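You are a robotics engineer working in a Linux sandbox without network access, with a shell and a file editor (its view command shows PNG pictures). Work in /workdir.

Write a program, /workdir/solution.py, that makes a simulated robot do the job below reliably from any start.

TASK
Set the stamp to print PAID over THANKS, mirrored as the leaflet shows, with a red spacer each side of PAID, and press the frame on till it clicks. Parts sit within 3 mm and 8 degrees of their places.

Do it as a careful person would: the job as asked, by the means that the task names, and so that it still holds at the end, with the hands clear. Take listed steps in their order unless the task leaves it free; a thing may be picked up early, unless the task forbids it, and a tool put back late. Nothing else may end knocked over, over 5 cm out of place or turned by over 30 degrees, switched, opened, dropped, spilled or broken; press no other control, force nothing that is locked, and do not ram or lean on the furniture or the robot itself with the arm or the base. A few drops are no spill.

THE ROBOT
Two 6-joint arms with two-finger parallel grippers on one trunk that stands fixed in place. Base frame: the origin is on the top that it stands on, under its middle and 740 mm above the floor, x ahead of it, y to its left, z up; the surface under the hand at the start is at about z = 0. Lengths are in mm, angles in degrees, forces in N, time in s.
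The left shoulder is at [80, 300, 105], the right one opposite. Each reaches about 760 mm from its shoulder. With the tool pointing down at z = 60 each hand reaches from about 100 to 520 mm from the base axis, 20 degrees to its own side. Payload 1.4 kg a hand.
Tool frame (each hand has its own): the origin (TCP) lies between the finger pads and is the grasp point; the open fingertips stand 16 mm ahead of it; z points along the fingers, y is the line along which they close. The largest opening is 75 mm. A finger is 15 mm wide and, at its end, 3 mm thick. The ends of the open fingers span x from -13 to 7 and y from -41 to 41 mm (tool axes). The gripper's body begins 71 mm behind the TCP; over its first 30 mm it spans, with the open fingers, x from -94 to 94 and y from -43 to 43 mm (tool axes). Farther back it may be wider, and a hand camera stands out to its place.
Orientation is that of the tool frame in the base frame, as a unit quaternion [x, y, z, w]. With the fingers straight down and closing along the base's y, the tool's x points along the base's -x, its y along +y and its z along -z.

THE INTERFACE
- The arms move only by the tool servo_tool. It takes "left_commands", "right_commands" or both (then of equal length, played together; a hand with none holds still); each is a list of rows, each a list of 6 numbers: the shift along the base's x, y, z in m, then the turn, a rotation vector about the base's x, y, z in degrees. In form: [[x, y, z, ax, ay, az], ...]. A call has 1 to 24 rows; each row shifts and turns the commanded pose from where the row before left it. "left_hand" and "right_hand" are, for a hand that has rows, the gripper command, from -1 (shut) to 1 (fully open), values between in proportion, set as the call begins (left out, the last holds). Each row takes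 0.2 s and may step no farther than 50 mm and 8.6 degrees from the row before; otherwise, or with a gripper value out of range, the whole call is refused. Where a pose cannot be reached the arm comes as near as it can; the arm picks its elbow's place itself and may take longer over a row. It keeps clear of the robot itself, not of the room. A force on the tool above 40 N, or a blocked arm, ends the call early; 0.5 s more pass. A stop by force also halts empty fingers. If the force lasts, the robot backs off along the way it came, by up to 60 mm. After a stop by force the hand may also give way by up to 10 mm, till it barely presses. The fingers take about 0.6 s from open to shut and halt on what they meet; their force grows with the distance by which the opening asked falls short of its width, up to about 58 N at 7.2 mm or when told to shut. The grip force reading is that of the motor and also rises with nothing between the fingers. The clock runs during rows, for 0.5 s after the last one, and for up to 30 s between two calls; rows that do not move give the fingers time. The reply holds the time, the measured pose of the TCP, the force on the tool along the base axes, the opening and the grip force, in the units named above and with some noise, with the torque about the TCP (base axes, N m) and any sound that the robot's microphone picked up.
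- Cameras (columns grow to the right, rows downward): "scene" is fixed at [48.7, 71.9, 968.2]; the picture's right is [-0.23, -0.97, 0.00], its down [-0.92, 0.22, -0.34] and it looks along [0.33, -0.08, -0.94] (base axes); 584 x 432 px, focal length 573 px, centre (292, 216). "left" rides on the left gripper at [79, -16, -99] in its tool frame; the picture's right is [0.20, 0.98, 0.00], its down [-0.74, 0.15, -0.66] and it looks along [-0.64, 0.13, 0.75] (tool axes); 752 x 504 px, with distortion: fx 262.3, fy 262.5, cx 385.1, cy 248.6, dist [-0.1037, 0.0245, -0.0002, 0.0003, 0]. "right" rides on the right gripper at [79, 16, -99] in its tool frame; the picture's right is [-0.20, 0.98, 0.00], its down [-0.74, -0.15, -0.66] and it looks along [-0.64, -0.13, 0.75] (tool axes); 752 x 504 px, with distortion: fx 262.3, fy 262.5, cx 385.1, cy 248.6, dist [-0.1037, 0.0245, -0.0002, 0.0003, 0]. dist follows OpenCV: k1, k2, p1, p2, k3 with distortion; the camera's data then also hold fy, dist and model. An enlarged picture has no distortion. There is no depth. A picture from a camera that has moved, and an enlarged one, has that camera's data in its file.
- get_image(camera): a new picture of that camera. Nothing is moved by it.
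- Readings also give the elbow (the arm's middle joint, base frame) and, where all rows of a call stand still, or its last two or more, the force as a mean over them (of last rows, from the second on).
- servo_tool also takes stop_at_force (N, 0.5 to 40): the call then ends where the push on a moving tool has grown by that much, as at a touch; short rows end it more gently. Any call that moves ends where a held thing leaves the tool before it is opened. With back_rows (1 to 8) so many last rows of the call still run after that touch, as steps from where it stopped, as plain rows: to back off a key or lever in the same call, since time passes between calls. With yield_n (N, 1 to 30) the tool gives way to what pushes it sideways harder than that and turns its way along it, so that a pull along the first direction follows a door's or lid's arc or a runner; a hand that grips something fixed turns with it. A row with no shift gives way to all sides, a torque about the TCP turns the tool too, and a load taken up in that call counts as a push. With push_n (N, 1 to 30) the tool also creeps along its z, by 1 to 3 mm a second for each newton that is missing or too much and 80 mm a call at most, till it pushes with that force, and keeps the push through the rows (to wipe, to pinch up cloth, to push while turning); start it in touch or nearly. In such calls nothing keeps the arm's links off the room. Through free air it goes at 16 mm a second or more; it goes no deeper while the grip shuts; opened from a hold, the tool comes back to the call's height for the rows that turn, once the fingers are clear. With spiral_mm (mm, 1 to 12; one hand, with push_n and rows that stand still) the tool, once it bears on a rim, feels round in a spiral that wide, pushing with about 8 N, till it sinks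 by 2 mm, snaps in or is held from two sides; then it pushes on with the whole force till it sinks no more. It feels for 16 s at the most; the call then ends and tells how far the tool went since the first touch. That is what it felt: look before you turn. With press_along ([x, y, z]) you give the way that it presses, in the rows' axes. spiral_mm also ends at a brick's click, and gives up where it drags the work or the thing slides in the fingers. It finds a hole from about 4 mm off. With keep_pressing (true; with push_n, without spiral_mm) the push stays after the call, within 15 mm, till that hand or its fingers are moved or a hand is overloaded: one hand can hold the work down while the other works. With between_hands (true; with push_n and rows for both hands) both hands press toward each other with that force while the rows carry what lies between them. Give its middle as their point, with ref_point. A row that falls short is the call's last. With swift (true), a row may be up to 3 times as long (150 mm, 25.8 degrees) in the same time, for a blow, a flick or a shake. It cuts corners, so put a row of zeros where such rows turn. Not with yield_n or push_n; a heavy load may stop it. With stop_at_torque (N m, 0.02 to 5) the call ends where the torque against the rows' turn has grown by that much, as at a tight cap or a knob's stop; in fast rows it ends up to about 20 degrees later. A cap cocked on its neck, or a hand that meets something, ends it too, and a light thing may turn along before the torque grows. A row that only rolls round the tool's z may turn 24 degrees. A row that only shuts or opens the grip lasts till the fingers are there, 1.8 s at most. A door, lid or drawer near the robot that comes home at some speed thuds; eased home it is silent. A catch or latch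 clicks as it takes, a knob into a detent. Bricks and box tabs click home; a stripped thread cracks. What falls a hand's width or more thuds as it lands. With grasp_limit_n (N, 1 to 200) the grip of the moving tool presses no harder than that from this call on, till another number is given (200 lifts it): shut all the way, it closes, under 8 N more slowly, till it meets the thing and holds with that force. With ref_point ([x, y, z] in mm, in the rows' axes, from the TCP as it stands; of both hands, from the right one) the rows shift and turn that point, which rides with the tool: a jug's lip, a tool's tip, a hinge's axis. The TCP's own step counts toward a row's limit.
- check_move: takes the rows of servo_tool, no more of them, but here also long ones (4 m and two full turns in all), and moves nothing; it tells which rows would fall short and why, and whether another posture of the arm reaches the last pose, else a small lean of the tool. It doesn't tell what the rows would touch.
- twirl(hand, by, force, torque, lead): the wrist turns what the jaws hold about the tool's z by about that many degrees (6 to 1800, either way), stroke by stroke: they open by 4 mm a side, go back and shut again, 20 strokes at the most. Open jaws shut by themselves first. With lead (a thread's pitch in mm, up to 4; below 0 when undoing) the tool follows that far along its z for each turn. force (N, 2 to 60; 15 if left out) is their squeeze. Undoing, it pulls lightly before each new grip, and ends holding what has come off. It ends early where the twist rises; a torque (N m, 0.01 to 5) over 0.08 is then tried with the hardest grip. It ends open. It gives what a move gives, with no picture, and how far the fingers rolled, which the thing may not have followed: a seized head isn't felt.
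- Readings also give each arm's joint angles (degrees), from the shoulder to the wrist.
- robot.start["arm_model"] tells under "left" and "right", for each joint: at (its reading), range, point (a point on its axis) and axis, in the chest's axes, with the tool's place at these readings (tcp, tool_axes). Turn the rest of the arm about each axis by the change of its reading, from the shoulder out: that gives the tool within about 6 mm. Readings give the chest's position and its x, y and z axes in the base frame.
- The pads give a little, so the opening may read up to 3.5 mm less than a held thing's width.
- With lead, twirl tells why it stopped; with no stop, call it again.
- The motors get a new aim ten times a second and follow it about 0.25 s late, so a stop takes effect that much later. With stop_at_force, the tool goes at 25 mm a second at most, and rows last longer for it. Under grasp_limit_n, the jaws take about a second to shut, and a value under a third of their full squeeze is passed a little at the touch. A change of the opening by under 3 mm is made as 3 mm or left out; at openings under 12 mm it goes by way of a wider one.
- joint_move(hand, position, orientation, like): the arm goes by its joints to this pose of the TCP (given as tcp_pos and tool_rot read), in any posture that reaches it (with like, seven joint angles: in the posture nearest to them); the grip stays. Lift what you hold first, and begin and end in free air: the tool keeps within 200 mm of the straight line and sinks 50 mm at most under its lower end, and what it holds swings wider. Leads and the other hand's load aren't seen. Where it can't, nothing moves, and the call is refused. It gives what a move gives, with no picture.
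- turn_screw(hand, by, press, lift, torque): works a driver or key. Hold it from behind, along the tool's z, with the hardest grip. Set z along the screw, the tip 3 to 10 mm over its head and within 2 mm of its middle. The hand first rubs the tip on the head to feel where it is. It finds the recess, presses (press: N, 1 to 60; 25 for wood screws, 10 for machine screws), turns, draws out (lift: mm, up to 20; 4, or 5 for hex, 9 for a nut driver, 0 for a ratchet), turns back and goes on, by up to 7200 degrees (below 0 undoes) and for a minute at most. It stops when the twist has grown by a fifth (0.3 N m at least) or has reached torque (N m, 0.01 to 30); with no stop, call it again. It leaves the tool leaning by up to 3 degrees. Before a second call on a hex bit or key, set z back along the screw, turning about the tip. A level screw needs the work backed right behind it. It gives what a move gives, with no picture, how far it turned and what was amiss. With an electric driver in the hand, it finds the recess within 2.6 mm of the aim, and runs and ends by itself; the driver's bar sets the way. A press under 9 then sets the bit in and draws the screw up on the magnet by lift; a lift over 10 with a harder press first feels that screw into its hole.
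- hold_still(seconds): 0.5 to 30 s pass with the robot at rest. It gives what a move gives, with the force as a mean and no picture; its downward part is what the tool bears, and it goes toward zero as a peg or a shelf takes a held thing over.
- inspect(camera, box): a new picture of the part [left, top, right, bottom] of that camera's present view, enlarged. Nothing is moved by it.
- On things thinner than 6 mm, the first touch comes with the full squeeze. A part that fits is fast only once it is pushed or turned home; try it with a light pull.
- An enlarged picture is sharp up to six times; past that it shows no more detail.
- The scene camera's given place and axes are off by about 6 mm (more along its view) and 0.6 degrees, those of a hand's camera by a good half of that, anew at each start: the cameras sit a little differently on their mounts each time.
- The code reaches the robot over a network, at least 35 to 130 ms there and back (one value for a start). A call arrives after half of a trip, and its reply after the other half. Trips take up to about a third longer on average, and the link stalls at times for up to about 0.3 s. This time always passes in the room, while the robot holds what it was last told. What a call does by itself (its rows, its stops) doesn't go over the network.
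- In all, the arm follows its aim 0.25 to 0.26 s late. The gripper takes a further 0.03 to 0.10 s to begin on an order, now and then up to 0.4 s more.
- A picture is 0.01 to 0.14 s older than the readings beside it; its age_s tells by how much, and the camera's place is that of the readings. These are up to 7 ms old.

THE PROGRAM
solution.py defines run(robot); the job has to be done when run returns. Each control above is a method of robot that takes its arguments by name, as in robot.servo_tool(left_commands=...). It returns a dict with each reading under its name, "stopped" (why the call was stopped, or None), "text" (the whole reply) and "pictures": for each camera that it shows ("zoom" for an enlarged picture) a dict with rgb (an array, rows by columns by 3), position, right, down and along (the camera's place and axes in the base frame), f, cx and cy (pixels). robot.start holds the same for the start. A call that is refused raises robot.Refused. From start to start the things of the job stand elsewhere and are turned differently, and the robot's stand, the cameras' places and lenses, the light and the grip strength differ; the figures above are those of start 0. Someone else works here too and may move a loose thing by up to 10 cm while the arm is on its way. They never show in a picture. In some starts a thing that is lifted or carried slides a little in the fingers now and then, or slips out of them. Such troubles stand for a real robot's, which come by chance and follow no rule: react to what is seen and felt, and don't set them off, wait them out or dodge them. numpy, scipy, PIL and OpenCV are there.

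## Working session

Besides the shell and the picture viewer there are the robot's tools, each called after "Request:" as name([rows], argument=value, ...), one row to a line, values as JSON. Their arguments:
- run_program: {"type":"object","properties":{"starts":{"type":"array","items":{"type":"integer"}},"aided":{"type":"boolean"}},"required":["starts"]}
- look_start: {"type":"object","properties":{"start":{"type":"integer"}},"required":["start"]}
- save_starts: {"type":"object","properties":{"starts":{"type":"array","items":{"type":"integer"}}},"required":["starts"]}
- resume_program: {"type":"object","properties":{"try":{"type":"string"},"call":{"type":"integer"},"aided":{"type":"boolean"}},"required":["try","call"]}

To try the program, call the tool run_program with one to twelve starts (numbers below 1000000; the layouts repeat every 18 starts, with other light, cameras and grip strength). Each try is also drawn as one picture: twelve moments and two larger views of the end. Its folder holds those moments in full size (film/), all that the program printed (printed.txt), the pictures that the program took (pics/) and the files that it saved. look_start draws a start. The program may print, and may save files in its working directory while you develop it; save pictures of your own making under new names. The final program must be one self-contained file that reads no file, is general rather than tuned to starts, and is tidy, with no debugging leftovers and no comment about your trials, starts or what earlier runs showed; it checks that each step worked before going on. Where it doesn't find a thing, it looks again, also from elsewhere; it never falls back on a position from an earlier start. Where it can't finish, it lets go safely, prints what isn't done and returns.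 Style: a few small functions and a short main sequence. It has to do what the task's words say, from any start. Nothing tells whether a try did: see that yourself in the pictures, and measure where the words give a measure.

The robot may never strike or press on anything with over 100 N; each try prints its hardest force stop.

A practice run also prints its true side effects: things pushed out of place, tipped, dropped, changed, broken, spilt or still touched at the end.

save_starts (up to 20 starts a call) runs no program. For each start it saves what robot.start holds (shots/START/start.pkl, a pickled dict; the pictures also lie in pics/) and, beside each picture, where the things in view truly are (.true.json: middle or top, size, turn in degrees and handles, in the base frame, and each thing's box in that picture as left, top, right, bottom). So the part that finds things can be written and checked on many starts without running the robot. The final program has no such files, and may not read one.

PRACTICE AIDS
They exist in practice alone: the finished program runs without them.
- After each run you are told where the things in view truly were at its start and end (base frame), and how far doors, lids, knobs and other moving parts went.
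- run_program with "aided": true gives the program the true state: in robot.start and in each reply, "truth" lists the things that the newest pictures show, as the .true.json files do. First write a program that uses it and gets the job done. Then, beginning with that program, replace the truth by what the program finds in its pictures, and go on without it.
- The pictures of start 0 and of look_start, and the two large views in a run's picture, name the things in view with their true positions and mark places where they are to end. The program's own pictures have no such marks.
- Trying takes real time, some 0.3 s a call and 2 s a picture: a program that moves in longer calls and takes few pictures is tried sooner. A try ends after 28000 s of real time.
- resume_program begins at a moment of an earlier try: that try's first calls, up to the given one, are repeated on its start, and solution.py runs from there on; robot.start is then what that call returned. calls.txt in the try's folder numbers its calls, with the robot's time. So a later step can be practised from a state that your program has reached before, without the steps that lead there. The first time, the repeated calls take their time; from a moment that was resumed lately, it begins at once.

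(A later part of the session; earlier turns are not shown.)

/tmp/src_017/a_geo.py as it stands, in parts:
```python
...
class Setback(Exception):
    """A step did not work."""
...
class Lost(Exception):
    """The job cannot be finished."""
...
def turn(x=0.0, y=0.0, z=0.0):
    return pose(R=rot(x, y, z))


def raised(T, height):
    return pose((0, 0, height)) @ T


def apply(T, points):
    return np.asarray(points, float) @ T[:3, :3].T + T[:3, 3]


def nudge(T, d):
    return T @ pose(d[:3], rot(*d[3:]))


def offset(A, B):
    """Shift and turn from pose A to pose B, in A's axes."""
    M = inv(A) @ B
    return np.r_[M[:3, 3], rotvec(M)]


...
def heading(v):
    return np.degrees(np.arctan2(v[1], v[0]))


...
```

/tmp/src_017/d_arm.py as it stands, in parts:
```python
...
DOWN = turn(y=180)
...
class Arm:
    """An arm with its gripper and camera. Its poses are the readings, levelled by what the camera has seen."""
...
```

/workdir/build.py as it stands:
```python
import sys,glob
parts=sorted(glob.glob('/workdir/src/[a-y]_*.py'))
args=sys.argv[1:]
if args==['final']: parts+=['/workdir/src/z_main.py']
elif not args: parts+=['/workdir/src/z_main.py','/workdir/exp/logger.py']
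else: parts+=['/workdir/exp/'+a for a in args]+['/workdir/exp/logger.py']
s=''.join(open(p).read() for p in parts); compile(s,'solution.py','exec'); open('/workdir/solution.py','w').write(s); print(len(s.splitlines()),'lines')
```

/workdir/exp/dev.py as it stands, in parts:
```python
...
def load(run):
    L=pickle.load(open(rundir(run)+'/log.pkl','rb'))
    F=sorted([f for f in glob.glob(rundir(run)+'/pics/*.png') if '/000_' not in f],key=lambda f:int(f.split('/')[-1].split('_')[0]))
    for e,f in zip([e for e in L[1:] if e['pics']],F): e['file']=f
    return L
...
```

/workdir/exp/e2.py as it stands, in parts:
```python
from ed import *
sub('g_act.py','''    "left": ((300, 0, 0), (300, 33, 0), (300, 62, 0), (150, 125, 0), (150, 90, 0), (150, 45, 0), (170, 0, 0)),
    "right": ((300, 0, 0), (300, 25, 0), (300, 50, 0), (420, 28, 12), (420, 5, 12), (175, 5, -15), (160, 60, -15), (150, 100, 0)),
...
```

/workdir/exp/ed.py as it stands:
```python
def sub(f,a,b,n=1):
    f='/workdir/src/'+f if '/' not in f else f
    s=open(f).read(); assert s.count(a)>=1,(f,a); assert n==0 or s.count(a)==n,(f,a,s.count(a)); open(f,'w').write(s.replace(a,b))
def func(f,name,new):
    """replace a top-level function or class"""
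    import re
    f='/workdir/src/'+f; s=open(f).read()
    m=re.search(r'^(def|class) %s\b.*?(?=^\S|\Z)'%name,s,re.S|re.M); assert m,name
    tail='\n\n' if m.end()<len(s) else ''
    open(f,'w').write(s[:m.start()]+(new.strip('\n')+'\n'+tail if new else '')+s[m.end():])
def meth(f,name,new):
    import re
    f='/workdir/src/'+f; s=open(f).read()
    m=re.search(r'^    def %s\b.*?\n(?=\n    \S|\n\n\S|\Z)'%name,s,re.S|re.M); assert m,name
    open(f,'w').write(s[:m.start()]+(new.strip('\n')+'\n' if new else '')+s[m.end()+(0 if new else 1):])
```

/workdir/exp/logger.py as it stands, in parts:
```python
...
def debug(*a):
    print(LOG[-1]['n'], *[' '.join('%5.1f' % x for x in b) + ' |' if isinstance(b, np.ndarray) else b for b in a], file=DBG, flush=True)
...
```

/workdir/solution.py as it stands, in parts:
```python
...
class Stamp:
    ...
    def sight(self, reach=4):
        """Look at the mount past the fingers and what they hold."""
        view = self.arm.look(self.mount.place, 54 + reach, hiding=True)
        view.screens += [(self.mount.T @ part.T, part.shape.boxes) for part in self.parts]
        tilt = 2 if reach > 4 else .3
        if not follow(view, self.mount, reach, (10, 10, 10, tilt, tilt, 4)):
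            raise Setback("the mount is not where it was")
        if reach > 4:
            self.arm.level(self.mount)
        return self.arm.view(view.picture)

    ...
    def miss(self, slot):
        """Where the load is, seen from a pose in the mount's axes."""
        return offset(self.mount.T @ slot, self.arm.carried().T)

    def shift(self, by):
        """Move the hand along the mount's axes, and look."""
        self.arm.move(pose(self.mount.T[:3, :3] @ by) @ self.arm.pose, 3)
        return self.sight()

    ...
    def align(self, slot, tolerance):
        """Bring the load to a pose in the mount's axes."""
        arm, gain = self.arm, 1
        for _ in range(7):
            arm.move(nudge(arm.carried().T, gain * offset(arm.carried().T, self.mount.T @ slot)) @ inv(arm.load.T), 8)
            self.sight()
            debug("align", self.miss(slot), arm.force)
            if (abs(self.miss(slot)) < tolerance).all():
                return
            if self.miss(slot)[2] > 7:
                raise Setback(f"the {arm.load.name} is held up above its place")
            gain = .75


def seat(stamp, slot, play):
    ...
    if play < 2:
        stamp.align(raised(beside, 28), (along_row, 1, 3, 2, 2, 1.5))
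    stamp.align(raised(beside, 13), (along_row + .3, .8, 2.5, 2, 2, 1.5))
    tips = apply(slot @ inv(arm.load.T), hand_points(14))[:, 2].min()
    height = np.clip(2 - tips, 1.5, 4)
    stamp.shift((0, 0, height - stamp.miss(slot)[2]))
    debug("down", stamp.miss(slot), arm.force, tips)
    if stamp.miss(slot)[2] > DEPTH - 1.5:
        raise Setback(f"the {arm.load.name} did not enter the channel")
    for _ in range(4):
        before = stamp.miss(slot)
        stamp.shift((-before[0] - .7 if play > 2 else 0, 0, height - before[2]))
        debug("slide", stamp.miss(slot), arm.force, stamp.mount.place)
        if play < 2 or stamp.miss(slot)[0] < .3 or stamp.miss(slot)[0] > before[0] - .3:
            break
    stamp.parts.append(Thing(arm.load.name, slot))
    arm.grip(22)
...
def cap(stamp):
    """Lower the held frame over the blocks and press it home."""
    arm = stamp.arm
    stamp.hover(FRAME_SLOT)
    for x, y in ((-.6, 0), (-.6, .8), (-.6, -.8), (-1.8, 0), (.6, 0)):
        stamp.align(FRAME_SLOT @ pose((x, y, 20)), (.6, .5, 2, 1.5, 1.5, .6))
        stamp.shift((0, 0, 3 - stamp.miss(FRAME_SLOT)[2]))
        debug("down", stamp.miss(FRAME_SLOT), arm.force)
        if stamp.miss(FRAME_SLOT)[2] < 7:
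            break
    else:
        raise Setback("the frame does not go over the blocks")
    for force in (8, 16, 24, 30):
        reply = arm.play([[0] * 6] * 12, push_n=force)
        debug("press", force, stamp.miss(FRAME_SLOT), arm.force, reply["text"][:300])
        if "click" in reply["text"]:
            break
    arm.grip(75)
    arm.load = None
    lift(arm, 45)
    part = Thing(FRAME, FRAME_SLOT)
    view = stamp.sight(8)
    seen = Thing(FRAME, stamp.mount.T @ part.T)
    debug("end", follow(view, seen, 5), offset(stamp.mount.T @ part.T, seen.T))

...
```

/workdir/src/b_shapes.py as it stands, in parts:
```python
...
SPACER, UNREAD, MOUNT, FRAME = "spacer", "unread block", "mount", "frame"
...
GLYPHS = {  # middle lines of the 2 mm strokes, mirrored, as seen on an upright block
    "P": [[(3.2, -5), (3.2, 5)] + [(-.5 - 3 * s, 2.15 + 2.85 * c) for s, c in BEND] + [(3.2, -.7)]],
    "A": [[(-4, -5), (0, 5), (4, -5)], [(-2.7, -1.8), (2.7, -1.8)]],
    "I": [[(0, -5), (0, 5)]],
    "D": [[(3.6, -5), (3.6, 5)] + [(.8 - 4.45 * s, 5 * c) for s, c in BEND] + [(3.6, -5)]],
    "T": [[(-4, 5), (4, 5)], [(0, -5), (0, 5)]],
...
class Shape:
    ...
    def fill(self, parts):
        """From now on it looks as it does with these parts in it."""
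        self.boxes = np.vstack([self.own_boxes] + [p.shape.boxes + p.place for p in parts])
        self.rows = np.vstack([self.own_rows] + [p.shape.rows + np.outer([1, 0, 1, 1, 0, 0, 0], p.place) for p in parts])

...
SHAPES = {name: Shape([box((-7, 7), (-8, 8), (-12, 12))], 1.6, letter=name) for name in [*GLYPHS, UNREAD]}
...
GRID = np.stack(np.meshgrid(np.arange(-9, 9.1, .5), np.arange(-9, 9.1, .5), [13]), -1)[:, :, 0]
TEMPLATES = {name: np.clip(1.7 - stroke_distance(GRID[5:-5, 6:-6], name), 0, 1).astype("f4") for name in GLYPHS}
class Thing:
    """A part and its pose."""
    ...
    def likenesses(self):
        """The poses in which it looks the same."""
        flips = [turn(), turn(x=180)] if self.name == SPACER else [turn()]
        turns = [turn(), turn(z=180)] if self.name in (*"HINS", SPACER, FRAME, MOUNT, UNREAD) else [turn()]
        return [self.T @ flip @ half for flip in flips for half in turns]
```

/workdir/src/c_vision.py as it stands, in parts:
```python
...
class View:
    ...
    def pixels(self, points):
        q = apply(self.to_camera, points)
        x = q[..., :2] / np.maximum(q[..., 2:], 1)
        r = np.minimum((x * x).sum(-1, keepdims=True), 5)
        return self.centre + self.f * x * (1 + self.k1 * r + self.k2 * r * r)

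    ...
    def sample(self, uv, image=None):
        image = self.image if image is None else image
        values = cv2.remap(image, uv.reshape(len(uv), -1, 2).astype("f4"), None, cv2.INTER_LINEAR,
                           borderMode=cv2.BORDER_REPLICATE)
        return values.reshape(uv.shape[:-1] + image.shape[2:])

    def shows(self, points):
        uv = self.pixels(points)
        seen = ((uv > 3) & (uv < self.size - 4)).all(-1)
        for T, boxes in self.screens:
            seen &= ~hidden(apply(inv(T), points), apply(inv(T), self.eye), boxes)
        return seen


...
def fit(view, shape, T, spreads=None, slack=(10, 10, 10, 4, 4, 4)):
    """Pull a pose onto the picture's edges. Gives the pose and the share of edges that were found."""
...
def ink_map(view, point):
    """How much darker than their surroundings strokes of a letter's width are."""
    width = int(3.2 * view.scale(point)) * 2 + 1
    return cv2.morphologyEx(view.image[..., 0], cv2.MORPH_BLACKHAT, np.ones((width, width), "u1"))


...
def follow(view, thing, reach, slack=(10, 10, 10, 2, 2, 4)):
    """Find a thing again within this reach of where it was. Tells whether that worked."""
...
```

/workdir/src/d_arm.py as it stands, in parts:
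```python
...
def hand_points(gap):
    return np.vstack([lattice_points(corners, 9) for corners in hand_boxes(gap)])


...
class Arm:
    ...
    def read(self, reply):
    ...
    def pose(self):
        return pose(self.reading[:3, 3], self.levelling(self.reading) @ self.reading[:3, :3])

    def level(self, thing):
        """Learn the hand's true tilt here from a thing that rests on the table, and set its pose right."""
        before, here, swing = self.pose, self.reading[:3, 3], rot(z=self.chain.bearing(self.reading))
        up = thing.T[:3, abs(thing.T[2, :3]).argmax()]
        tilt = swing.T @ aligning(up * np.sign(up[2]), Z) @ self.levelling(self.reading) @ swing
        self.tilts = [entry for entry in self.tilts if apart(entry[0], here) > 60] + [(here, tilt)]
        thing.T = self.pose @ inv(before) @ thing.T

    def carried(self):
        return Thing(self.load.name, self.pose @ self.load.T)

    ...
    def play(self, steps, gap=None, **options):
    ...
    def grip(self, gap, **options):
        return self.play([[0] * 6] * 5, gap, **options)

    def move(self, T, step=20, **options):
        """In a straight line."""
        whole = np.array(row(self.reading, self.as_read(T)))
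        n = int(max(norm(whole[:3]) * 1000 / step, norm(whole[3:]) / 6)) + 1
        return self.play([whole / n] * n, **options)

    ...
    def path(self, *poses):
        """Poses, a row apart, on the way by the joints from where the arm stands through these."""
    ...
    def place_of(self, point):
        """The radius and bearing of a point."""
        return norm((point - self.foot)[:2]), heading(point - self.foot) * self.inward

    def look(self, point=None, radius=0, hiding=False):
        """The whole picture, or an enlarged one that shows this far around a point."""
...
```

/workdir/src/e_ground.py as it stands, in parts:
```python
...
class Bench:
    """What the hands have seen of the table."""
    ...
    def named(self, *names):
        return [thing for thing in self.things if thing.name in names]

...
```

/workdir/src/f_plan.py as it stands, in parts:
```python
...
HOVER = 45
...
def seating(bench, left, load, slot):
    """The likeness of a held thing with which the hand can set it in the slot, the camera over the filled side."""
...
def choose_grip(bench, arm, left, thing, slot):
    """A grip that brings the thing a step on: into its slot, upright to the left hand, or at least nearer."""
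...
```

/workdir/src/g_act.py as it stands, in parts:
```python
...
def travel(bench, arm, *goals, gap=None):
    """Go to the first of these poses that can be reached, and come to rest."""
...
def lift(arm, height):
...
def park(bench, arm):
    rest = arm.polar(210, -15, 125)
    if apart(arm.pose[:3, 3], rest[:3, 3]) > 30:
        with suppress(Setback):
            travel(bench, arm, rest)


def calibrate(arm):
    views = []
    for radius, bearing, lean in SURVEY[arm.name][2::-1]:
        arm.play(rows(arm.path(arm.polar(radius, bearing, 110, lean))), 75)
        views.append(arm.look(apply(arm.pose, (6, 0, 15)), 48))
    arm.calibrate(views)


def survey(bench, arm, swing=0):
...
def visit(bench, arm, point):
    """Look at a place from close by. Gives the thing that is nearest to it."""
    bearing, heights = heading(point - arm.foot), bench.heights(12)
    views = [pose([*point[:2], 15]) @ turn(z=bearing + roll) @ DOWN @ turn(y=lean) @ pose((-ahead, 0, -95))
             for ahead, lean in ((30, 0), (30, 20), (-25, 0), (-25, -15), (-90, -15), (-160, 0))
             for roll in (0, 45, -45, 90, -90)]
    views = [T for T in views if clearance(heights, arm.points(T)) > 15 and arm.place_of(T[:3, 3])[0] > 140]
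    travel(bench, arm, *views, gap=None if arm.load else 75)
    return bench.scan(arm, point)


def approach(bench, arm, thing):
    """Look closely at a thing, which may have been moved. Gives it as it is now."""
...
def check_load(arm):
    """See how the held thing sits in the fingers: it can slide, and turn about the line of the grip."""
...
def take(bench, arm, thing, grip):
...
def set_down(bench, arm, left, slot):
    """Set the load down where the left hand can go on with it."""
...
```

```bash
cd /workdir && python - <<'E'
import sys; sys.path.insert(0,'exp')
from ed import *
sub('g_act.py','''             for roll in (0, 45, -45, 90, -90)]
''','''             for roll in (0, 45, -45, 90, -90) if ahead < -60 or not arm.load or arm.load.name != FRAME]
''')
E
cat > src/h_stamp.py <<'E'


# ---------------------------------------------------------------- the stamp

ROWS = ((15.5, (SPACER, *"DIAP", SPACER)), (-15.5, "SKNAHT"))  # as seen from above, left to right
DEPTH = 9.2
PARTS = [Thing(name, pose((14 * i - 35.9, y, SHAPES[name].size[2] / 2 - DEPTH)))
         for y, names in ROWS for i, name in enumerate(names)] + [Thing(FRAME, pose((0, 0, 4.4)))]


class Stamp:
    """The mount and the parts that are in it, which are posed in the mount's axes."""

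    def __init__(self, bench, arm):
        self.bench, self.arm, self.parts, self.clicked = bench, arm, [], False
        self.mount = Thing(MOUNT, turn(z=heading(bench.named(MOUNT)[0].place - arm.foot)))

    def note(self, parts):
        self.parts = parts
        self.mount.shape.fill(parts)

    def locate(self):
        """Find the mount anew, with the same end as before for its x."""
        seen = approach(self.bench, self.arm, self.bench.named(MOUNT)[0])
        self.mount.T = max(seen.likenesses(), key=lambda T: T[:3, 0] @ self.mount.T[:3, 0])

    def sight(self, reach=4):
        """Look at the mount past the fingers and what they hold."""
        view, tilt = self.arm.look(self.mount.place, 54 + reach, hiding=True), 2 if reach > 10 else .3
        if not follow(view, self.mount, reach, (10, 10, 10, tilt, tilt, 4)):
            raise Setback("the mount is not where it was")
        if reach > 10:
            self.arm.level(self.mount)
            self.bench.named(MOUNT)[0].T = self.mount.T
        return self.arm.view(view.picture, hiding=True)

    def overlook(self):
        """A view of the whole mount from above."""
        travel(self.bench, self.arm, *(self.mount.T @ pose((x, 0, 66)) @ DOWN @ turn(y=lean)
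                                       for lean, x in product((0, 15, -15), (40, 10))), gap=None if self.arm.load else 75)
        return self.sight(22)

    def find(self, view, part):
        """The block as it stands at or a little beyond its place in the channel, or None."""
        fits = [fit(view, part.shape, self.mount.T @ part.T @ pose((x, 0, 0)), (.6, .4, .25, .15), (3, .3, .02, .02, .02, .02))
                for x in range(0, 11, 2)]
        T, share = max(fits, key=lambda result: result[1])
        if part.name == SPACER:
            likeness = np.mean(view.sample(view.pixels(apply(T, GRID[10:-10, 12:-12] - 2.5 * Z)))[..., 1] > .6)
        else:
            face = view.sample(view.pixels(apply(T, GRID)), ink_map(view, T[:3, 3]))
            likeness = cv2.matchTemplate(face, TEMPLATES[part.name], cv2.TM_CCOEFF_NORMED).max()
        debug("  find", part.name, offset(self.mount.T @ part.T, T)[:2], round(share, 2), round(likeness, 2))
        if share > .4 and likeness > .65:
            return Thing(part.name, pose((apply(inv(self.mount.T), T[:3, 3])[0], *part.place[1:])))

    def review(self):
        """Look into the channels, and note the blocks up to the first that is not in its place."""
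        view, parts = self.overlook(), []
        view.screens.append((self.mount.T, self.mount.shape.own_boxes))
        for part in PARTS[:-1]:
            block = self.find(view, part)
            if block is None:
                break
            parts.append(block)
            view.screens.append((self.mount.T @ block.T, block.shape.boxes))
        self.note(parts)

    def miss(self, slot):
        """Where the load is, seen from a pose in the mount's axes."""
        return offset(self.mount.T @ slot, self.arm.carried().T)

    def tool(self, slot):
        return self.mount.T @ slot @ inv(self.arm.load.T)

    def shift(self, by):
        """Move the hand along the mount's axes, and look."""
        self.arm.move(pose(self.mount.T[:3, :3] @ by) @ self.arm.pose, 3)
        self.sight()

    def align(self, slot, tolerance):
        """Bring the load through free air to a pose in the mount's axes."""
        arm, gain = self.arm, 1
        for _ in range(7):
            arm.move(nudge(arm.carried().T, gain * offset(arm.carried().T, self.mount.T @ slot)) @ inv(arm.load.T), 8)
            self.sight(6)
            debug("align", self.miss(slot), arm.force)
            if (abs(self.miss(slot)) < tolerance).all():
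                return
            if self.miss(slot)[2] > 3 and arm.force[2] > 5:
                raise Setback(f"the {arm.load.name} is held up above its place")
            gain = .75

    def release(self, slot):
        arm = self.arm
        part = Thing(arm.load.name, slot)
        arm.grip(arm.load.width + 8)
        arm.load = None
        self.note(self.parts + [part])
        lift(arm, 45)


def seat(stamp, slot):
    """Lower the held block a little way from its neighbour, and slide it up against it. The last one drops off the end bar."""
    arm, row = stamp.arm, [p.place[0] + 14 for p in stamp.parts if p.place[1] == slot[1, 3]]
    beside = pose((max(row + [slot[0, 3]]) + 4.5, *slot[1:3, 3]))
    travel(stamp.bench, arm, stamp.tool(raised(beside, HOVER)))
    check_load(arm)
    stamp.sight(22)
    stamp.align(raised(beside, 30), (2.5, 2.5, 4, 2, 2, 2))
    stamp.align(raised(beside, 13), (2, .8, 2.5, 2, 2, 1.5))
    height = np.clip(2 - apply(slot @ inv(arm.load.T), hand_points(14))[:, 2].min(), 1.5, 4)
    start = stamp.mount.T
    for _ in range(12):
        x, y, z = stamp.miss(slot)[:3]
        pressed, inside, pushed = arm.force[2] > 4, z < DEPTH - 2, -offset(start, stamp.mount.T)[0]
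        debug("seat", stamp.miss(slot), arm.force, round(height, 1), round(pushed, 1))
        if z < height + 1.5 and (x < .5 or pushed > 1.5):
            break
        stamp.shift((-np.clip(x + .7, 0, 3) * (inside or pressed), -.7 * y * (not inside),
                     np.clip(height - z, -4, 0) * (not pressed)))
    if stamp.miss(slot)[2] > 5.5:
        raise Setback(f"the {arm.load.name} did not enter the channel")
    stamp.release(slot)
    stamp.review()


def cap(stamp, slot):
    """Lower the held frame over the blocks and press it home."""
    arm = stamp.arm
    travel(stamp.bench, arm, *(stamp.tool(slot @ pose((x, 0, HOVER))) for x in (75, 50, 0)))
    check_load(arm)
    stamp.sight(22)
    middle = np.mean([p.place[0] for p in stamp.parts])
    stamp.align(slot @ pose((middle, 0, 34)), (2, 2, 4, 2, 2, 1.5))
    stamp.align(slot @ pose((middle, 0, 20)), (.7, .6, 2, 1.5, 1.5, .6))
    for _ in range(12):
        x, y, z = stamp.miss(slot)[:3]
        debug("cap", stamp.miss(slot), arm.force)
        if z < 6:
            break
        stamp.shift((.7 * (middle - x), -.7 * y, -4 * (arm.force[2] < 4)))
    else:
        raise Setback("the frame does not go over the blocks")
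    for force in (8, 16, 24, 30):
        reply = arm.play([[0] * 6] * 12, push_n=force, press_along=[0, 0, -1])
        debug("press", force, stamp.miss(slot), arm.force, reply["text"][:600])
        if "click" in reply["text"]:
            stamp.clicked = True
            break
    stamp.release(slot)
    view = stamp.overlook()
    seen = Thing(FRAME, stamp.mount.T @ slot)
    debug("end", follow(view, seen, 5), offset(stamp.mount.T @ slot, seen.T))
E
cat > src/z_main.py <<'E'


# ---------------------------------------------------------------- the job


def look_for(bench, arms, *names):
    """Survey the table anew till such a thing shows."""
    for swing in (0, -10, 10):
        if bench.named(*names):
            return
        bench.things = bench.named(MOUNT)
        park(bench, arms[0])
        for arm in arms[::-1]:
            survey(bench, arm, swing)
        debug("things", *[f"{t.name}{t.place.round().astype(int).tolist()}{'' if t.upright else '*'}" for t in bench.things])
    if not bench.named(*names):
        raise Lost(f"no {names[0]} is in sight")


def pick_up(bench, arms, name, slot, swap):
    """Take the part, or else a block that has to be stood up to be read."""
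    left, right = arms
    look_for(bench, arms, name, *[UNREAD] * (name in GLYPHS))
    thing = min(bench.named(name) or bench.named(UNREAD), key=lambda t: (not t.upright, left.place_of(t.place)[0]))
    arm = left if (left.place_of(thing.place)[0] < max(410, right.place_of(thing.place)[0])) != swap else right
    park(bench, arms[arm is left])
    thing = approach(bench, arm, thing)
    debug("take", arm.name, thing.name, thing.place, round(thing.T[2, 2], 2))
    if thing.name in (name, UNREAD):
        take(bench, arm, thing, choose_grip(bench, arm, left, thing, slot))


def assemble(bench, arms, stamp):
    """Get each part to the left hand, by way of the table if need be, and put it in."""
    (left, right), unsure, swap, misses = arms, True, False, 0
    for _ in range(160):
        try:
            if unsure:
                park(bench, right)
                stamp.locate()
                stamp.review()
                unsure = False
            if len(stamp.parts) == len(PARTS):
                return
            part, holder = PARTS[len(stamp.parts)], next((arm for arm in arms if arm.load), None)
            place, ready = stamp.mount.T @ part.T, None
            if left.load and left.load.name == part.name and misses < 3:
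                ready = seating(bench, left, left.load, place)
            if ready is not None:
                left.load.T, misses, unsure = ready, misses + 1, True
                (cap if part.name == FRAME else seat)(stamp, part.T)
                swap, misses, unsure = False, 0, False
            elif holder:
                set_down(bench, holder, left, place)
                swap, misses = False, 0
            else:
                pick_up(bench, arms, part.name, place, swap)
        except Setback as setback:
            swap ^= isinstance(setback, OutOfReach)
            for arm in arms:
                if arm.pose[2, 3] < 85:
                    with suppress(Slip):
                        lift(arm, 40)
    raise Lost("too many steps have failed")


def run(robot):
    arms, bench = [Arm(robot, name) for name in ("left", "right")], Bench()
    for arm in arms:
        calibrate(arm)
        park(bench, arm)
    look_for(bench, arms, MOUNT)
    assemble(bench, arms, Stamp(bench, arms[0]))
    park(bench, arms[0])
E
grep -n "lift(" src/*.py; python build.py
```

```text
src/g_act.py:21:def lift(arm, height):
src/g_act.py:114:    lift(arm, 55)
src/g_act.py:149:    lift(arm, 45)
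src/h_stamp.py:100:        lift(arm, 45)
src/z_main.py:63:                        lift(arm, 40)
1326 lines
```

Request:
run_program(starts=[9,2,7,5,1,0], aided=true)

```text
start 9: the program ran to its end; ended at 1341 s after 1524 calls; force stops 0; side effects: none; picture: runs/019_start9/film.png
truly, at the start (base frame, mm): stamp mount middle [285.0, 198.0, 18.0], turned 58.0 degrees; blank spacer middle [302.0, -17.0, 19.0], turned 77.0 degrees; letter p block middle [452.0, -138.0, 21.0], turned -35.0 degrees; letter a block middle [268.0, -129.0, 21.0], turned -99.0 degrees; letter i block middle [80.0, 30.0, 13.0], turned -42.0 degrees; letter d block middle [138.0, -51.0, 13.0], turned -135.0 degrees; blank spacer middle [269.0, 62.0, 19.0], turned -34.0 degrees; letter t block middle [174.0, 55.0, 21.0], turned -75.0 degrees; letter h block middle [402.0, -171.0, 21.0], turned -53.0 degrees; letter a block middle [355.0, -164.0, 21.0], turned 33.0 degrees; letter n block middle [430.0, 61.0, 21.0], turned -165.0 degrees; letter k block middle [287.0, -169.0, 21.0], turned -14.0 degrees; letter s block middle [33.0, -160.0, 13.0], turned 42.0 degrees; type frame middle [435.0, -50.0, 13.0], turned -90.0 degrees; stamp leaflet middle [570.0, 220.0, 133.0], turned -90.0 degrees; letter l block middle [315.0, -78.0, 21.0], turned 176.0 degrees
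truly, at the end (base frame, mm): stamp mount middle [285.0, 198.0, 18.0], turned 58.0 degrees; blank spacer middle [291.0, 236.0, 37.0], turned -122.0 degrees; letter p block middle [282.0, 224.0, 39.0], turned 58.0 degrees; letter a block middle [275.0, 212.0, 39.0], turned 58.0 degrees; letter i block middle [268.0, 200.0, 39.0], turned -122.0 degrees; letter d block middle [261.0, 188.0, 39.0], turned 58.0 degrees; blank spacer middle [253.0, 176.0, 37.0], turned 58.0 degrees; letter t block middle [174.0, 55.0, 21.0], turned -75.0 degrees; letter h block middle [402.0, -171.0, 21.0], turned -53.0 degrees; letter a block middle [355.0, -164.0, 21.0], turned 33.0 degrees; letter n block middle [430.0, 61.0, 21.0], turned -165.0 degrees; letter k block middle [287.0, -169.0, 21.0], turned -14.0 degrees; letter s block middle [33.0, -160.0, 13.0], turned 42.0 degrees; type frame middle [435.0, -50.0, 13.0], turned -90.0 degrees; letter e block middle [260.0, -22.0, 21.0], turned -91.0 degrees; stamp leaflet middle [570.0, 220.0, 133.0], turned -90.0 degrees
Lost('too many setbacks')
calls 1525 cpu 299

start 2: the program ran to its end; ended at 1843 s after 1966 calls; force stops 0; side effects: none; picture: runs/019_start2/film.png
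truly, at the start (base frame, mm): stamp mount middle [293.0, 79.0, 18.0], turned 55.0 degrees; blank spacer middle [419.0, -58.0, 19.0], turned -141.0 degrees; letter p block middle [426.0, -201.0, 21.0], turned 59.0 degrees; letter a block middle [416.0, -141.0, 21.0], turned -171.0 degrees; letter i block middle [165.0, -36.0, 13.0], turned 45.0 degrees; letter d block middle [153.0, -272.0, 13.0], turned -146.0 degrees; blank spacer middle [346.0, -295.0, 7.0], turned -110.0 degrees; letter t block middle [302.0, -198.0, 21.0], turned -62.0 degrees; letter h block middle [364.0, -220.0, 21.0], turned -12.0 degrees; letter a block middle [198.0, -27.0, 7.0], turned 171.0 degrees; letter n block middle [547.0, -270.0, 8.0], turned -93.0 degrees; letter k block middle [310.0, -234.0, 21.0], turned -83.0 degrees; type frame middle [506.0, -166.0, 13.0], turned 175.0 degrees; letter l block middle [365.0, -178.0, 21.0], turned 176.0 degrees; type board middle [370.0, -150.0, 4.0], turned -90.0 degrees; letter e block middle [310.0, -122.0, 21.0], turned -91.0 degrees
truly, at the end (base frame, mm): stamp mount middle [293.0, 79.0, 18.0], turned 55.0 degrees; blank spacer middle [326.0, 98.0, 37.0], turned -125.0 degrees; letter p block middle [290.0, 47.0, 37.0], turned -126.0 degrees; letter a block middle [301.0, 63.0, 39.0], turned -125.0 degrees; letter i block middle [309.0, 75.0, 39.0], turned 55.0 degrees; letter d block middle [318.0, 86.0, 39.0], turned -125.0 degrees; blank spacer middle [250.0, 287.0, 11.0], turned 176.0 degrees; letter t block middle [302.0, -198.0, 21.0], turned -62.0 degrees; letter h block middle [364.0, -220.0, 21.0], turned -12.0 degrees; letter a block middle [184.0, 144.0, 13.0], turned 70.0 degrees; letter n block middle [318.0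, 231.0, 13.0], turned 135.0 degrees; letter k block middle [310.0, -234.0, 21.0], turned -83.0 degrees; letter s block middle [301.0, -37.0, 21.0], turned 64.0 degrees; type frame middle [506.0, -166.0, 13.0], turned 175.0 degrees; letter l block middle [365.0, -178.0, 21.0], turned 176.0 degrees; letter e block middle [310.0, -122.0, 21.0], turned -91.0 degrees
Lost('no P is in sight')
calls 1967 cpu 394

start 7: the program ran to its end; ended at 1941 s after 1829 calls; force stops 1, the hardest at 40 N; side effects: none; picture: runs/019_start7/film.png
truly, at the start (base frame, mm): stamp mount middle [267.0, 72.0, 18.0], turned 92.0 degrees; blank spacer middle [418.0, -139.0, 19.0], turned -92.0 degrees; letter p block middle [474.0, -269.0, 21.0], turned 27.0 degrees; letter a block middle [347.0, -297.0, 7.0], turned 175.0 degrees; letter d block middle [202.0, -145.0, 7.0], turned -97.0 degrees; blank spacer middle [433.0, -74.0, 19.0], turned 142.0 degrees; letter t block middle [160.0, -49.0, 13.0], turned 32.0 degrees; letter h block middle [514.0, -228.0, 21.0], turned 167.0 degrees; letter a block middle [471.0, -63.0, 21.0], turned 78.0 degrees; letter n block middle [422.0, -240.0, 21.0], turned -95.0 degrees; letter k block middle [420.0, -298.0, 8.0], turned -170.0 degrees; letter s block middle [273.0, -204.0, 21.0], turned 107.0 degrees; type frame middle [485.0, -150.0, 13.0], turned -90.0 degrees; stamp leaflet middle [544.0, 224.0, 133.0], turned -107.0 degrees; letter l block middle [365.0, -178.0, 21.0], turned 176.0 degrees; type board middle [370.0, -150.0, 4.0], turned -90.0 degrees
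truly, at the end (base frame, mm): stamp mount middle [266.0, 73.0, 18.0], turned 92.0 degrees; blank spacer middle [283.0, 39.0, 37.0], turned -88.0 degrees; letter p block middle [283.0, 53.0, 39.0], turned -88.0 degrees; letter a block middle [251.0, 63.0, 39.0], turned -88.0 degrees; letter i block middle [282.0, 81.0, 39.0], turned 92.0 degrees; letter d block middle [281.0, 95.0, 39.0], turned -88.0 degrees; blank spacer middle [281.0, 109.0, 37.0], turned 92.0 degrees; letter t block middle [251.0, 307.0, 13.0], turned 6.0 degrees; letter h block middle [252.0, 43.0, 37.0], turned 92.0 degrees; letter a block middle [282.0, 67.0, 39.0], turned -88.0 degrees; letter n block middle [250.0, 78.0, 39.0], turned 92.0 degrees; letter k block middle [250.0, 92.0, 39.0], turned -88.0 degrees; letter s block middle [249.0, 106.0, 39.0], turned 92.0 degrees; type frame middle [485.0, -150.0, 13.0], turned -90.0 degrees; letter l block middle [365.0, -178.0, 21.0], turned 175.0 degrees; letter e block middle [310.0, -122.0, 21.0], turned -91.0 degrees
Lost('no H is in sight')
calls 1830 cpu 476

start 5: the program ran to its end; ended at 666 s after 715 calls; force stops 0; side effects: none; picture: runs/019_start5/film.png
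truly, at the start (base frame, mm): stamp mount middle [199.0, 235.0, 18.0], turned -32.0 degrees; blank spacer middle [380.0, -137.0, 11.0], turned 153.0 degrees; letter p block middle [162.0, -77.0, 21.0], turned 118.0 degrees; letter a block middle [197.0, -197.0, 8.0], turned -8.0 degrees; letter d block middle [73.0, -58.0, 21.0], turned -21.0 degrees; blank spacer middle [209.0, 69.0, 19.0], turned -177.0 degrees; letter t block middle [87.0, 51.0, 21.0], turned 56.0 degrees; letter h block middle [309.0, -164.0, 21.0], turned 159.0 degrees; letter a block middle [168.0, 68.0, 21.0], turned -175.0 degrees; letter n block middle [266.0, 98.0, 8.0], turned 0.0 degrees; letter k block middle [340.0, -95.0, 21.0], turned 35.0 degrees; letter s block middle [85.0, 16.0, 21.0], turned -13.0 degrees; type frame middle [327.0, -14.0, 13.0], turned 92.0 degrees; stamp leaflet middle [482.0, 212.0, 133.0], turned -90.0 degrees; letter l block middle [215.0, -78.0, 21.0], turned 176.0 degrees; type board middle [220.0, -50.0, 4.0], turned -90.0 degrees
truly, at the end (base frame, mm): stamp mount middle [199.0, 235.0, 18.0], turned -32.0 degrees; blank spacer middle [381.0, -137.0, 11.0], turned 154.0 degrees; letter p block middle [163.0, -76.0, 21.0], turned 118.0 degrees; letter a block middle [228.0, 0.0, 21.0], turned -180.0 degrees; letter d block middle [189.0, 260.0, 39.0], turned -32.0 degrees; blank spacer middle [177.0, 267.0, 37.0], turned -32.0 degrees; letter t block middle [88.0, 52.0, 21.0], turned 56.0 degrees; letter h block middle [310.0, -163.0, 21.0], turned 159.0 degrees; letter a block middle [169.0, 70.0, 21.0], turned -176.0 degrees; letter n block middle [256.0, 333.0, 13.0], turned 159.0 degrees; letter k block middle [341.0, -94.0, 21.0], turned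 35.0 degrees; letter s block middle [86.0, 17.0, 21.0], turned -13.0 degrees; type frame middle [328.0, -13.0, 13.0], turned 92.0 degrees; stamp leaflet middle [482.0, 212.0, 133.0], turned -90.0 degrees; letter l block middle [216.0, -77.0, 21.0], turned 175.0 degrees; type board middle [221.0, -49.0, 4.0], turned -90.0 degrees
Lost('no I is in sight')
calls 716 cpu 173

start 1: the program ran to its end; ended at 1716 s after 1657 calls; force stops 0; side effects: none; picture: runs/019_start1/film.png
truly, at the start (base frame, mm): stamp mount middle [294.0, 54.0, 18.0], turned 47.0 degrees; blank spacer middle [322.0, -129.0, 19.0], turned 22.0 degrees; letter p block middle [413.0, -215.0, 21.0], turned 19.0 degrees; letter a block middle [360.0, -175.0, 21.0], turned -105.0 degrees; letter i block middle [241.0, -120.0, 21.0], turned -38.0 degrees; letter d block middle [283.0, -210.0, 21.0], turned 134.0 degrees; blank spacer middle [488.0, -97.0, 19.0], turned -72.0 degrees; letter t block middle [281.0, -353.0, 7.0], turned 172.0 degrees; letter h block middle [378.0, -321.0, 21.0], turned -179.0 degrees; letter a block middle [425.0, -326.0, 21.0], turned -176.0 degrees; letter n block middle [347.0, -52.0, 7.0], turned 64.0 degrees; letter k block middle [455.0, -121.0, 21.0], turned -56.0 degrees; letter s block middle [134.0, -217.0, 13.0], turned -6.0 degrees; type frame middle [498.0, -290.0, 13.0], turned 120.0 degrees; letter l block middle [360.0, -231.0, 21.0], turned 177.0 degrees; type board middle [365.0, -203.0, 4.0], turned -89.0 degrees
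truly, at the end (base frame, mm): stamp mount middle [295.0, 55.0, 18.0], turned 47.0 degrees; blank spacer middle [330.0, 70.0, 37.0], turned 47.0 degrees; letter p block middle [292.0, 29.0, 39.0], turned -134.0 degrees; letter a block middle [302.0, 39.0, 39.0], turned -134.0 degrees; letter i block middle [311.0, 50.0, 39.0], turned -134.0 degrees; letter d block middle [321.0, 60.0, 39.0], turned -134.0 degrees; blank spacer middle [282.0, 18.0, 37.0], turned -133.0 degrees; letter t block middle [251.0, 291.0, 13.0], turned -3.0 degrees; letter h block middle [265.0, 41.0, 41.0], turned -133.0 degrees; letter a block middle [277.0, 55.0, 43.0], turned -133.0 degrees; letter n block middle [288.0, 70.0, 39.0], turned 47.0 degrees; letter k block middle [297.0, 80.0, 39.0], turned -134.0 degrees; letter s block middle [307.0, 90.0, 39.0], turned 46.0 degrees; type frame middle [498.0, -290.0, 13.0], turned 120.0 degrees; letter l block middle [360.0, -232.0, 21.0], turned 177.0 degrees; letter e block middle [304.0, -177.0, 21.0], turned -90.0 degrees
Lost('no A is in sight')
calls 1658 cpu 389

start 0: the program ran to its end; ended at 1442 s after 1479 calls; force stops 0; side effects: none; picture: runs/019_start0/film.png
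truly, at the start (base frame, mm): stamp mount middle [336.0, 84.0, 18.0], turned -28.0 degrees; blank spacer middle [388.0, 0.0, 7.0], turned -9.0 degrees; letter p block middle [489.0, 3.0, 7.0], turned -168.0 degrees; letter a block middle [477.0, -249.0, 21.0], turned -79.0 degrees; letter i block middle [263.0, -268.0, 21.0], turned 28.0 degrees; letter d block middle [88.0, -117.0, 13.0], turned 53.0 degrees; blank spacer middle [484.0, -65.0, 19.0], turned 79.0 degrees; letter t block middle [111.0, -45.0, 13.0], turned 151.0 degrees; letter h block middle [408.0, -270.0, 21.0], turned 86.0 degrees; letter a block middle [389.0, -59.0, 21.0], turned 76.0 degrees; letter n block middle [314.0, -183.0, 21.0], turned -108.0 degrees; letter k block middle [341.0, -99.0, 21.0], turned 35.0 degrees; letter s block middle [162.0, -233.0, 13.0], turned 100.0 degrees; type frame middle [454.0, -128.0, 13.0], turned 1.0 degrees; letter l block middle [365.0, -178.0, 21.0], turned 176.0 degrees; type board middle [370.0, -150.0, 4.0], turned -90.0 degrees
truly, at the end (base frame, mm): stamp mount middle [336.0, 84.0, 18.0], turned -28.0 degrees; blank spacer middle [373.0, 82.0, 37.0], turned 152.0 degrees; letter p block middle [361.0, 89.0, 39.0], turned -28.0 degrees; letter a block middle [334.0, 67.0, 39.0], turned -28.0 degrees; letter i block middle [337.0, 102.0, 39.0], turned 152.0 degrees; letter d block middle [324.0, 108.0, 39.0], turned -28.0 degrees; blank spacer middle [312.0, 115.0, 37.0], turned 152.0 degrees; letter t block middle [359.0, 55.0, 39.0], turned -28.0 degrees; letter h block middle [347.0, 61.0, 39.0], turned 152.0 degrees; letter a block middle [349.0, 95.0, 39.0], turned -28.0 degrees; letter n block middle [322.0, 75.0, 39.0], turned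 -28.0 degrees; letter k block middle [309.0, 81.0, 39.0], turned -28.0 degrees; letter s block middle [297.0, 87.0, 39.0], turned 152.0 degrees; type frame middle [454.0, -128.0, 13.0], turned 1.0 degrees; type board middle [370.0, -150.0, 4.0], turned -90.0 degrees; letter l block middle [365.0, -178.0, 21.0], turned 175.0 degrees
Lost('too many setbacks')
calls 1480 cpu 252
```

```bash
cd /workdir/runs && for s in 0 9 5; do echo "== $s"; grep -v "find\|align\|load\|seat" 019_start$s/dbg.txt | cut -c1-420 | tail -42; done
```

```text
== 0
1412 SETBACK the left hand has no grip on the frame
1419 take right frame 455.5 -119.1  14.8 | 1.0
1419 SETBACK the right hand has no grip on the frame
1427 take left frame 453.6 -133.8  15.8 | 1.0
1427 SETBACK the left hand has no grip on the frame
1434 take right frame 455.3 -119.2  15.0 | 1.0
1434 SETBACK the right hand has no grip on the frame
1442 take left frame 453.8 -133.9  15.7 | 1.0
1442 SETBACK the left hand has no grip on the frame
1449 take right frame 455.4 -119.5  15.1 | 1.0
1449 SETBACK the right hand has no grip on the frame
1457 take left frame 453.4 -133.8  15.8 | 1.0
1457 SETBACK the left hand has no grip on the frame
1464 take right frame 455.0 -119.6  15.0 | 1.0
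1464 SETBACK the right hand has no grip on the frame
1472 take left frame 453.7 -133.8  15.7 | 1.0
1472 SETBACK the left hand has no grip on the frame
1479 take right frame 454.4 -119.4  15.0 | 1.0
1479 SETBACK the right hand has no grip on the frame
Traceback (most recent call last):
  File "solution.py", line 1323, in run
    try: _run(spy)
         ~~~~^^^^^
  File "solution.py", line 1266, in run
    assemble(bench, arms, Stamp(bench, arms[0]))
    ~~~~~~~~^^^^^^^^^^^^^^^^^^^^^^^^^^^^^^^^^^^^
  File "solution.py", line 1250, in assemble
    pick_up(bench, arms, part.name, place, swap)
    ~~~~~~~^^^^^^^^^^^^^^^^^^^^^^^^^^^^^^^^^^^^^
  File "solution.py", line 1223, in pick_up
    take(bench, arm, thing, choose_grip(bench, arm, left, thing, slot))
                            ~~~~~~~~~~~^^^^^^^^^^^^^^^^^^^^^^^^^^^^^^^
  File "solution.py", line 1302, in choose_grip
    try: return _choose(bench, arm, left, thing, slot)
                ~~~~~~~^^^^^^^^^^^^^^^^^^^^^^^^^^^^^^^
  File "solution.py", line 873, in choose_grip
    raise OutOfReach(f"the {arm.name} hand has no grip on the {thing.name}")
          ~~~~~~~~~~^^^^^^^^^^^^^^^^^^^^^^^^^^^^^^^^^^^^^^^^^^^^^^^^^^^^^^^^
  File "solution.py", line 1298, in _init
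    if len(SETBACKS) > 14: raise Lost('too many setbacks')
                           ^^^^^^^^^^^^^^^^^^^^^^^^^^^^^^^
<run_path>.Lost: too many setbacks
== 9
1036 SETBACK the left hand has no grip on the S
1044 take right S  28.8 -157.9  15.3 | 1.0
1128 SETBACK the right hand has no grip on the S
1136 take left S  19.3 -170.5  21.2 | 1.0
1136 SETBACK the left hand has no grip on the S
1144 take right S  28.7 -157.9  15.4 | 1.0
1227 SETBACK the right hand has no grip on the S
1235 take left S  19.4 -170.4  20.9 | 1.0
1235 SETBACK the left hand has no grip on the S
1243 take right S  28.9 -158.0  15.5 | 1.0
1328 SETBACK the right hand has no grip on the S
1336 take left S  19.3 -170.7  21.0 | 1.0
1336 SETBACK the left hand has no grip on the S
1344 take right S  28.8 -158.1  15.6 | 1.0
1427 SETBACK the right hand has no grip on the S
1435 take left S  19.4 -170.5  20.9 | 1.0
1435 SETBACK the left hand has no grip on the S
1443 take right S  28.8 -157.9  15.6 | 1.0
1524 SETBACK the right hand has no grip on the S
Traceback (most recent call last):
  File "solution.py", line 1323, in run
    try: _run(spy)
         ~~~~^^^^^
  File "solution.py", line 1266, in run
    assemble(bench, arms, Stamp(bench, arms[0]))
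    ~~~~~~~~^^^^^^^^^^^^^^^^^^^^^^^^^^^^^^^^^^^^
  File "solution.py", line 1250, in assemble
    pick_up(bench, arms, part.name, place, swap)
    ~~~~~~~^^^^^^^^^^^^^^^^^^^^^^^^^^^^^^^^^^^^^
  File "solution.py", line 1223, in pick_up
    take(bench, arm, thing, choose_grip(bench, arm, left, thing, slot))
                            ~~~~~~~~~~~^^^^^^^^^^^^^^^^^^^^^^^^^^^^^^^
  File "solution.py", line 1302, in choose_grip
    try: return _choose(bench, arm, left, thing, slot)
                ~~~~~~~^^^^^^^^^^^^^^^^^^^^^^^^^^^^^^^
  File "solution.py", line 873, in choose_grip
    raise OutOfReach(f"the {arm.name} hand has no grip on the {thing.name}")
          ~~~~~~~~~~^^^^^^^^^^^^^^^^^^^^^^^^^^^^^^^^^^^^^^^^^^^^^^^^^^^^^^^^
  File "solution.py", line 1298, in _init
    if len(SETBACKS) > 14: raise Lost('too many setbacks')
                           ^^^^^^^^^^^^^^^^^^^^^^^^^^^^^^^
<run_path>.Lost: too many setbacks
== 5
102 things H[307, -161, 19] frame[320, -4, 13] L[206, -63, 20] P[156, -66, 20] S[80, 11, 19] spacer[208, 67, 19] T[82, 43, 19] K[335, -87, 21] spacer[323, -36, 3]* None[347, -24, 16] None[356, -5, 16] spacer[375, -127, 12] D[63, -48, 20] unread block[193, -185, 7]* unread block[270, 97, 7]* None[297, -19, 16] A[166, 66, 22] E[160, -25, 22] None[42, -109, 16] None[84, 216, 16] mount[201, 234, 33]
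113 take left spacer 207.9  66.6  18.5 | 1.0
213 take left D  71.2 -61.2  24.5 | 1.0
215 SETBACK the left hand has no grip on the D
222 take right D  72.2 -55.2  20.5 | 1.0
268 take left D 227.4   6.0  23.2 | 1.0
344 take left unread block 264.1  98.1   9.2 | -0.0
357 follow failed unread block 357 0.51
384 take left unread block 253.3 328.0   7.6 | 0.0
425 take left N 255.4 333.3  10.7 | 1.0
429 take right unread block 198.2 -196.5   8.9 | -0.0
469 take left A 226.9  -2.7  22.3 | 1.0
551 things spacer[383, -134, 11] frame[327, -10, 13] None[355, 8, 16] L[217, -79, 20] E[160, -26, 20] T[83, 44, 19] K[345, -98, 20] spacer[332, -47, 3]* H[302, -165, 21] P[163, -69, 22] A[229, -5, 20] None[305, -11, 16] A[167, 67, 22] S[85, 14, 21] None[47, -119, 16] None[84, 218, 16] N[255, 335, 14] mount[200, 235, 32]
631 things K[344, -96, 22] frame[318, -19, 18] E[159, -29, 18] spacer[369, -133, 8] L[214, -80, 20] T[80, 44, 20] A[232, -9, 19] None[357, -3, 16] None[359, -42, 16] A[167, 67, 21] S[85, 13, 21] P[163, -80, 20] None[91, 216, 16] mount[201, 236, 30] N[256, 336, 11]
715 things H[314, -151, 20] spacer[382, -133, 10] K[349, -104, 19] L[220, -87, 19] None[306, -37, 16] A[222, -2, 21] None[304, -8, 16] E[160, -26, 20] S[82, 12, 20] frame[331, -23, 14] None[351, -73, 16] P[163, -83, 20] None[360, -8, 16] A[168, 67, 20] T[80, 68, 23] None[61, -73, 16] None[30, -73, 16] None[77, 219, 16] None[116, 121, 16] mount[200, 235, 33] N[256, 334, 10]
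Traceback (most recent call last):
  File "solution.py", line 1323, in run
    try: _run(spy)
         ~~~~^^^^^
  File "solution.py", line 1266, in run
    assemble(bench, arms, Stamp(bench, arms[0]))
    ~~~~~~~~^^^^^^^^^^^^^^^^^^^^^^^^^^^^^^^^^^^^
  File "solution.py", line 1250, in assemble
    pick_up(bench, arms, part.name, place, swap)
    ~~~~~~~^^^^^^^^^^^^^^^^^^^^^^^^^^^^^^^^^^^^^
  File "solution.py", line 1216, in pick_up
    look_for(bench, arms, name, *[UNREAD] * (name in GLYPHS))
    ~~~~~~~~^^^^^^^^^^^^^^^^^^^^^^^^^^^^^^^^^^^^^^^^^^^^^^^^^
  File "solution.py", line 1210, in look_for
    raise Lost(f"no {names[0]} is in sight")
<run_path>.Lost: no I is in sight
```

```bash
cd /workdir/runs && for s in 2 7 1; do echo "== $s"; grep "SETB\|failed" 019_start$s/dbg.txt | cut -c1-200; done; tail -75 019_start2/dbg.txt | grep -v "things\|File\|\^" | cut -c1-150 | head -60
```

```text
== 2
760 SETBACK the spacer did not enter the channel
== 7
225 follow failed unread block 225 0.61
225 SETBACK the unread block is not where it was
252 follow failed unread block 252 0.51
260 follow failed unread block 260 0.26
473 SETBACK the hand did not settle over the unread block
1034 SETBACK the P is not where it was
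1462 SETBACK the T did not enter the channel
1506 SETBACK the T did not enter the channel
1617 SETBACK the P is not where it was
== 1
1400 SETBACK the T did not enter the channel
841 take left unread block 153.2 130.9   7.6 | 0.0
863 load   0.2  -0.1  -0.0  -0.0   1.1  -0.1 | True
869 load   0.2  -0.1  -0.2  -0.0   0.1  -0.0 | True
890 take left unread block 151.8 130.9   7.6 | 0.0
912 load   0.3  -0.1   0.0  -0.0   0.7  -0.1 | True
918 load   0.0  -0.0  -0.0  -0.0   0.2  -0.0 | True
940 take left unread block 155.3 132.9   7.7 | 0.0
962 load   0.1  -0.1   0.1   0.2   1.0  -0.1 | True
968 load   0.2  -0.1  -0.1  -0.0   0.1  -0.0 | True
989 take left unread block 153.6 132.1   7.5 | 0.0
1010 load   0.5  -0.2   0.0  -0.1   0.9   0.0 | True
1016 load   0.3  -0.2  -0.2  -0.0   0.3  -0.0 | True
1037 take left unread block 152.8 131.2   7.5 | 0.0
1058 load   0.2  -0.1   0.2  -0.0   0.5  -0.1 | True
1064 load   0.1  -0.0  -0.1   0.0   0.1  -0.0 | True
1086 take left unread block 148.8 135.7  11.6 | 0.0
1109 load   0.8  -1.0  -1.8   0.1   0.8   0.0 | True
1115 load   0.0  -0.1  -0.0   0.0   0.1  -0.0 | True
1137 take left unread block 149.4 130.5   7.9 | 0.0
1159 load   0.4  -0.2   0.1  -0.0   1.1  -0.1 | True
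1165 load  -0.3   0.1   0.1  -0.0  -0.0  -0.0 | True
1186 take left unread block 152.9 132.1   7.5 | 0.0
1208 load  -0.2  -0.1   0.3   0.1   0.6   0.0 | True
1214 load   0.1  -0.0  -0.1  -0.0  -0.0   0.0 | True
1235 take left unread block 152.9 131.4   7.7 | 0.0
1257 load  -0.1  -0.2   0.0  -0.1   1.1   0.0 | True
1263 load   0.3  -0.1  -0.2  -0.0   0.2  -0.0 | True
1284 take left unread block 152.7 129.4   7.4 | 0.0
1306 load   0.4  -0.1   0.4  -0.0   1.4   0.0 | True
1312 load   0.1  -0.0  -0.0  -0.0   0.0  -0.0 | True
1333 take left unread block 153.5 130.6   7.7 | 0.0
1355 load   0.2  -0.2  -0.0  -0.1   0.9  -0.0 | True
1361 load   0.0   0.0  -0.0  -0.0   0.1  -0.0 | True
1382 take left unread block 152.4 132.2   7.7 | 0.0
1403 load   2.3  -0.7  -0.8  -0.1   2.0  -0.2 | True
1409 load  -1.0  -0.1   0.9  -0.0   4.9  -0.0 | True
1430 take left unread block 147.9 137.0  10.2 | 0.0
1454 load   1.0  -1.1  -1.8  -0.1   0.4  -0.1 | True
1460 load   0.3  -0.0  -0.1   0.0  -0.0  -0.0 | True
1483 take left unread block 150.7 131.7   7.7 | 0.0
1505 load   1.3  -0.4  -0.2  -0.1   1.9  -0.0 | True
1511 load   0.0  -0.1  -0.0   0.0   0.0  -0.0 | True
1535 take left unread block 139.2 147.9  15.1 | -0.0
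1567 load   1.6  -1.8  -0.7   0.1  -0.0   1.1 | True
1573 load   0.0  -0.0   0.1  -0.0   0.0  -1.0 | True
1594 take left unread block 152.0 131.6   8.4 | 0.0
1606 load   1.9  -1.0  -5.2  -0.0   2.6   0.0 | True
1613 load   0.2  -0.1  -0.4  -0.0   0.6   0.0 | True
1636 take left A 186.6 148.4  12.1 | 1.0
1642 take right unread block 544.9 -269.3  10.2 | -0.0
1657 load  -0.1   0.5   0.8   0.2  -0.1  -0.1 | True
1664 load   0.0   0.1  -0.2  -0.1  -0.0  -0.0 | True
1690 take left unread block 146.3  -1.4  12.0 | -0.0
1702 load   0.8   1.1  -2.3  -1.4  -0.1   0.0 | True
1708 load   0.3   1.0  -1.9  -1.4   0.0  -0.0 | True
1730 take left N 317.8 231.9  10.7 | 1.0
Traceback (most recent call last):
```

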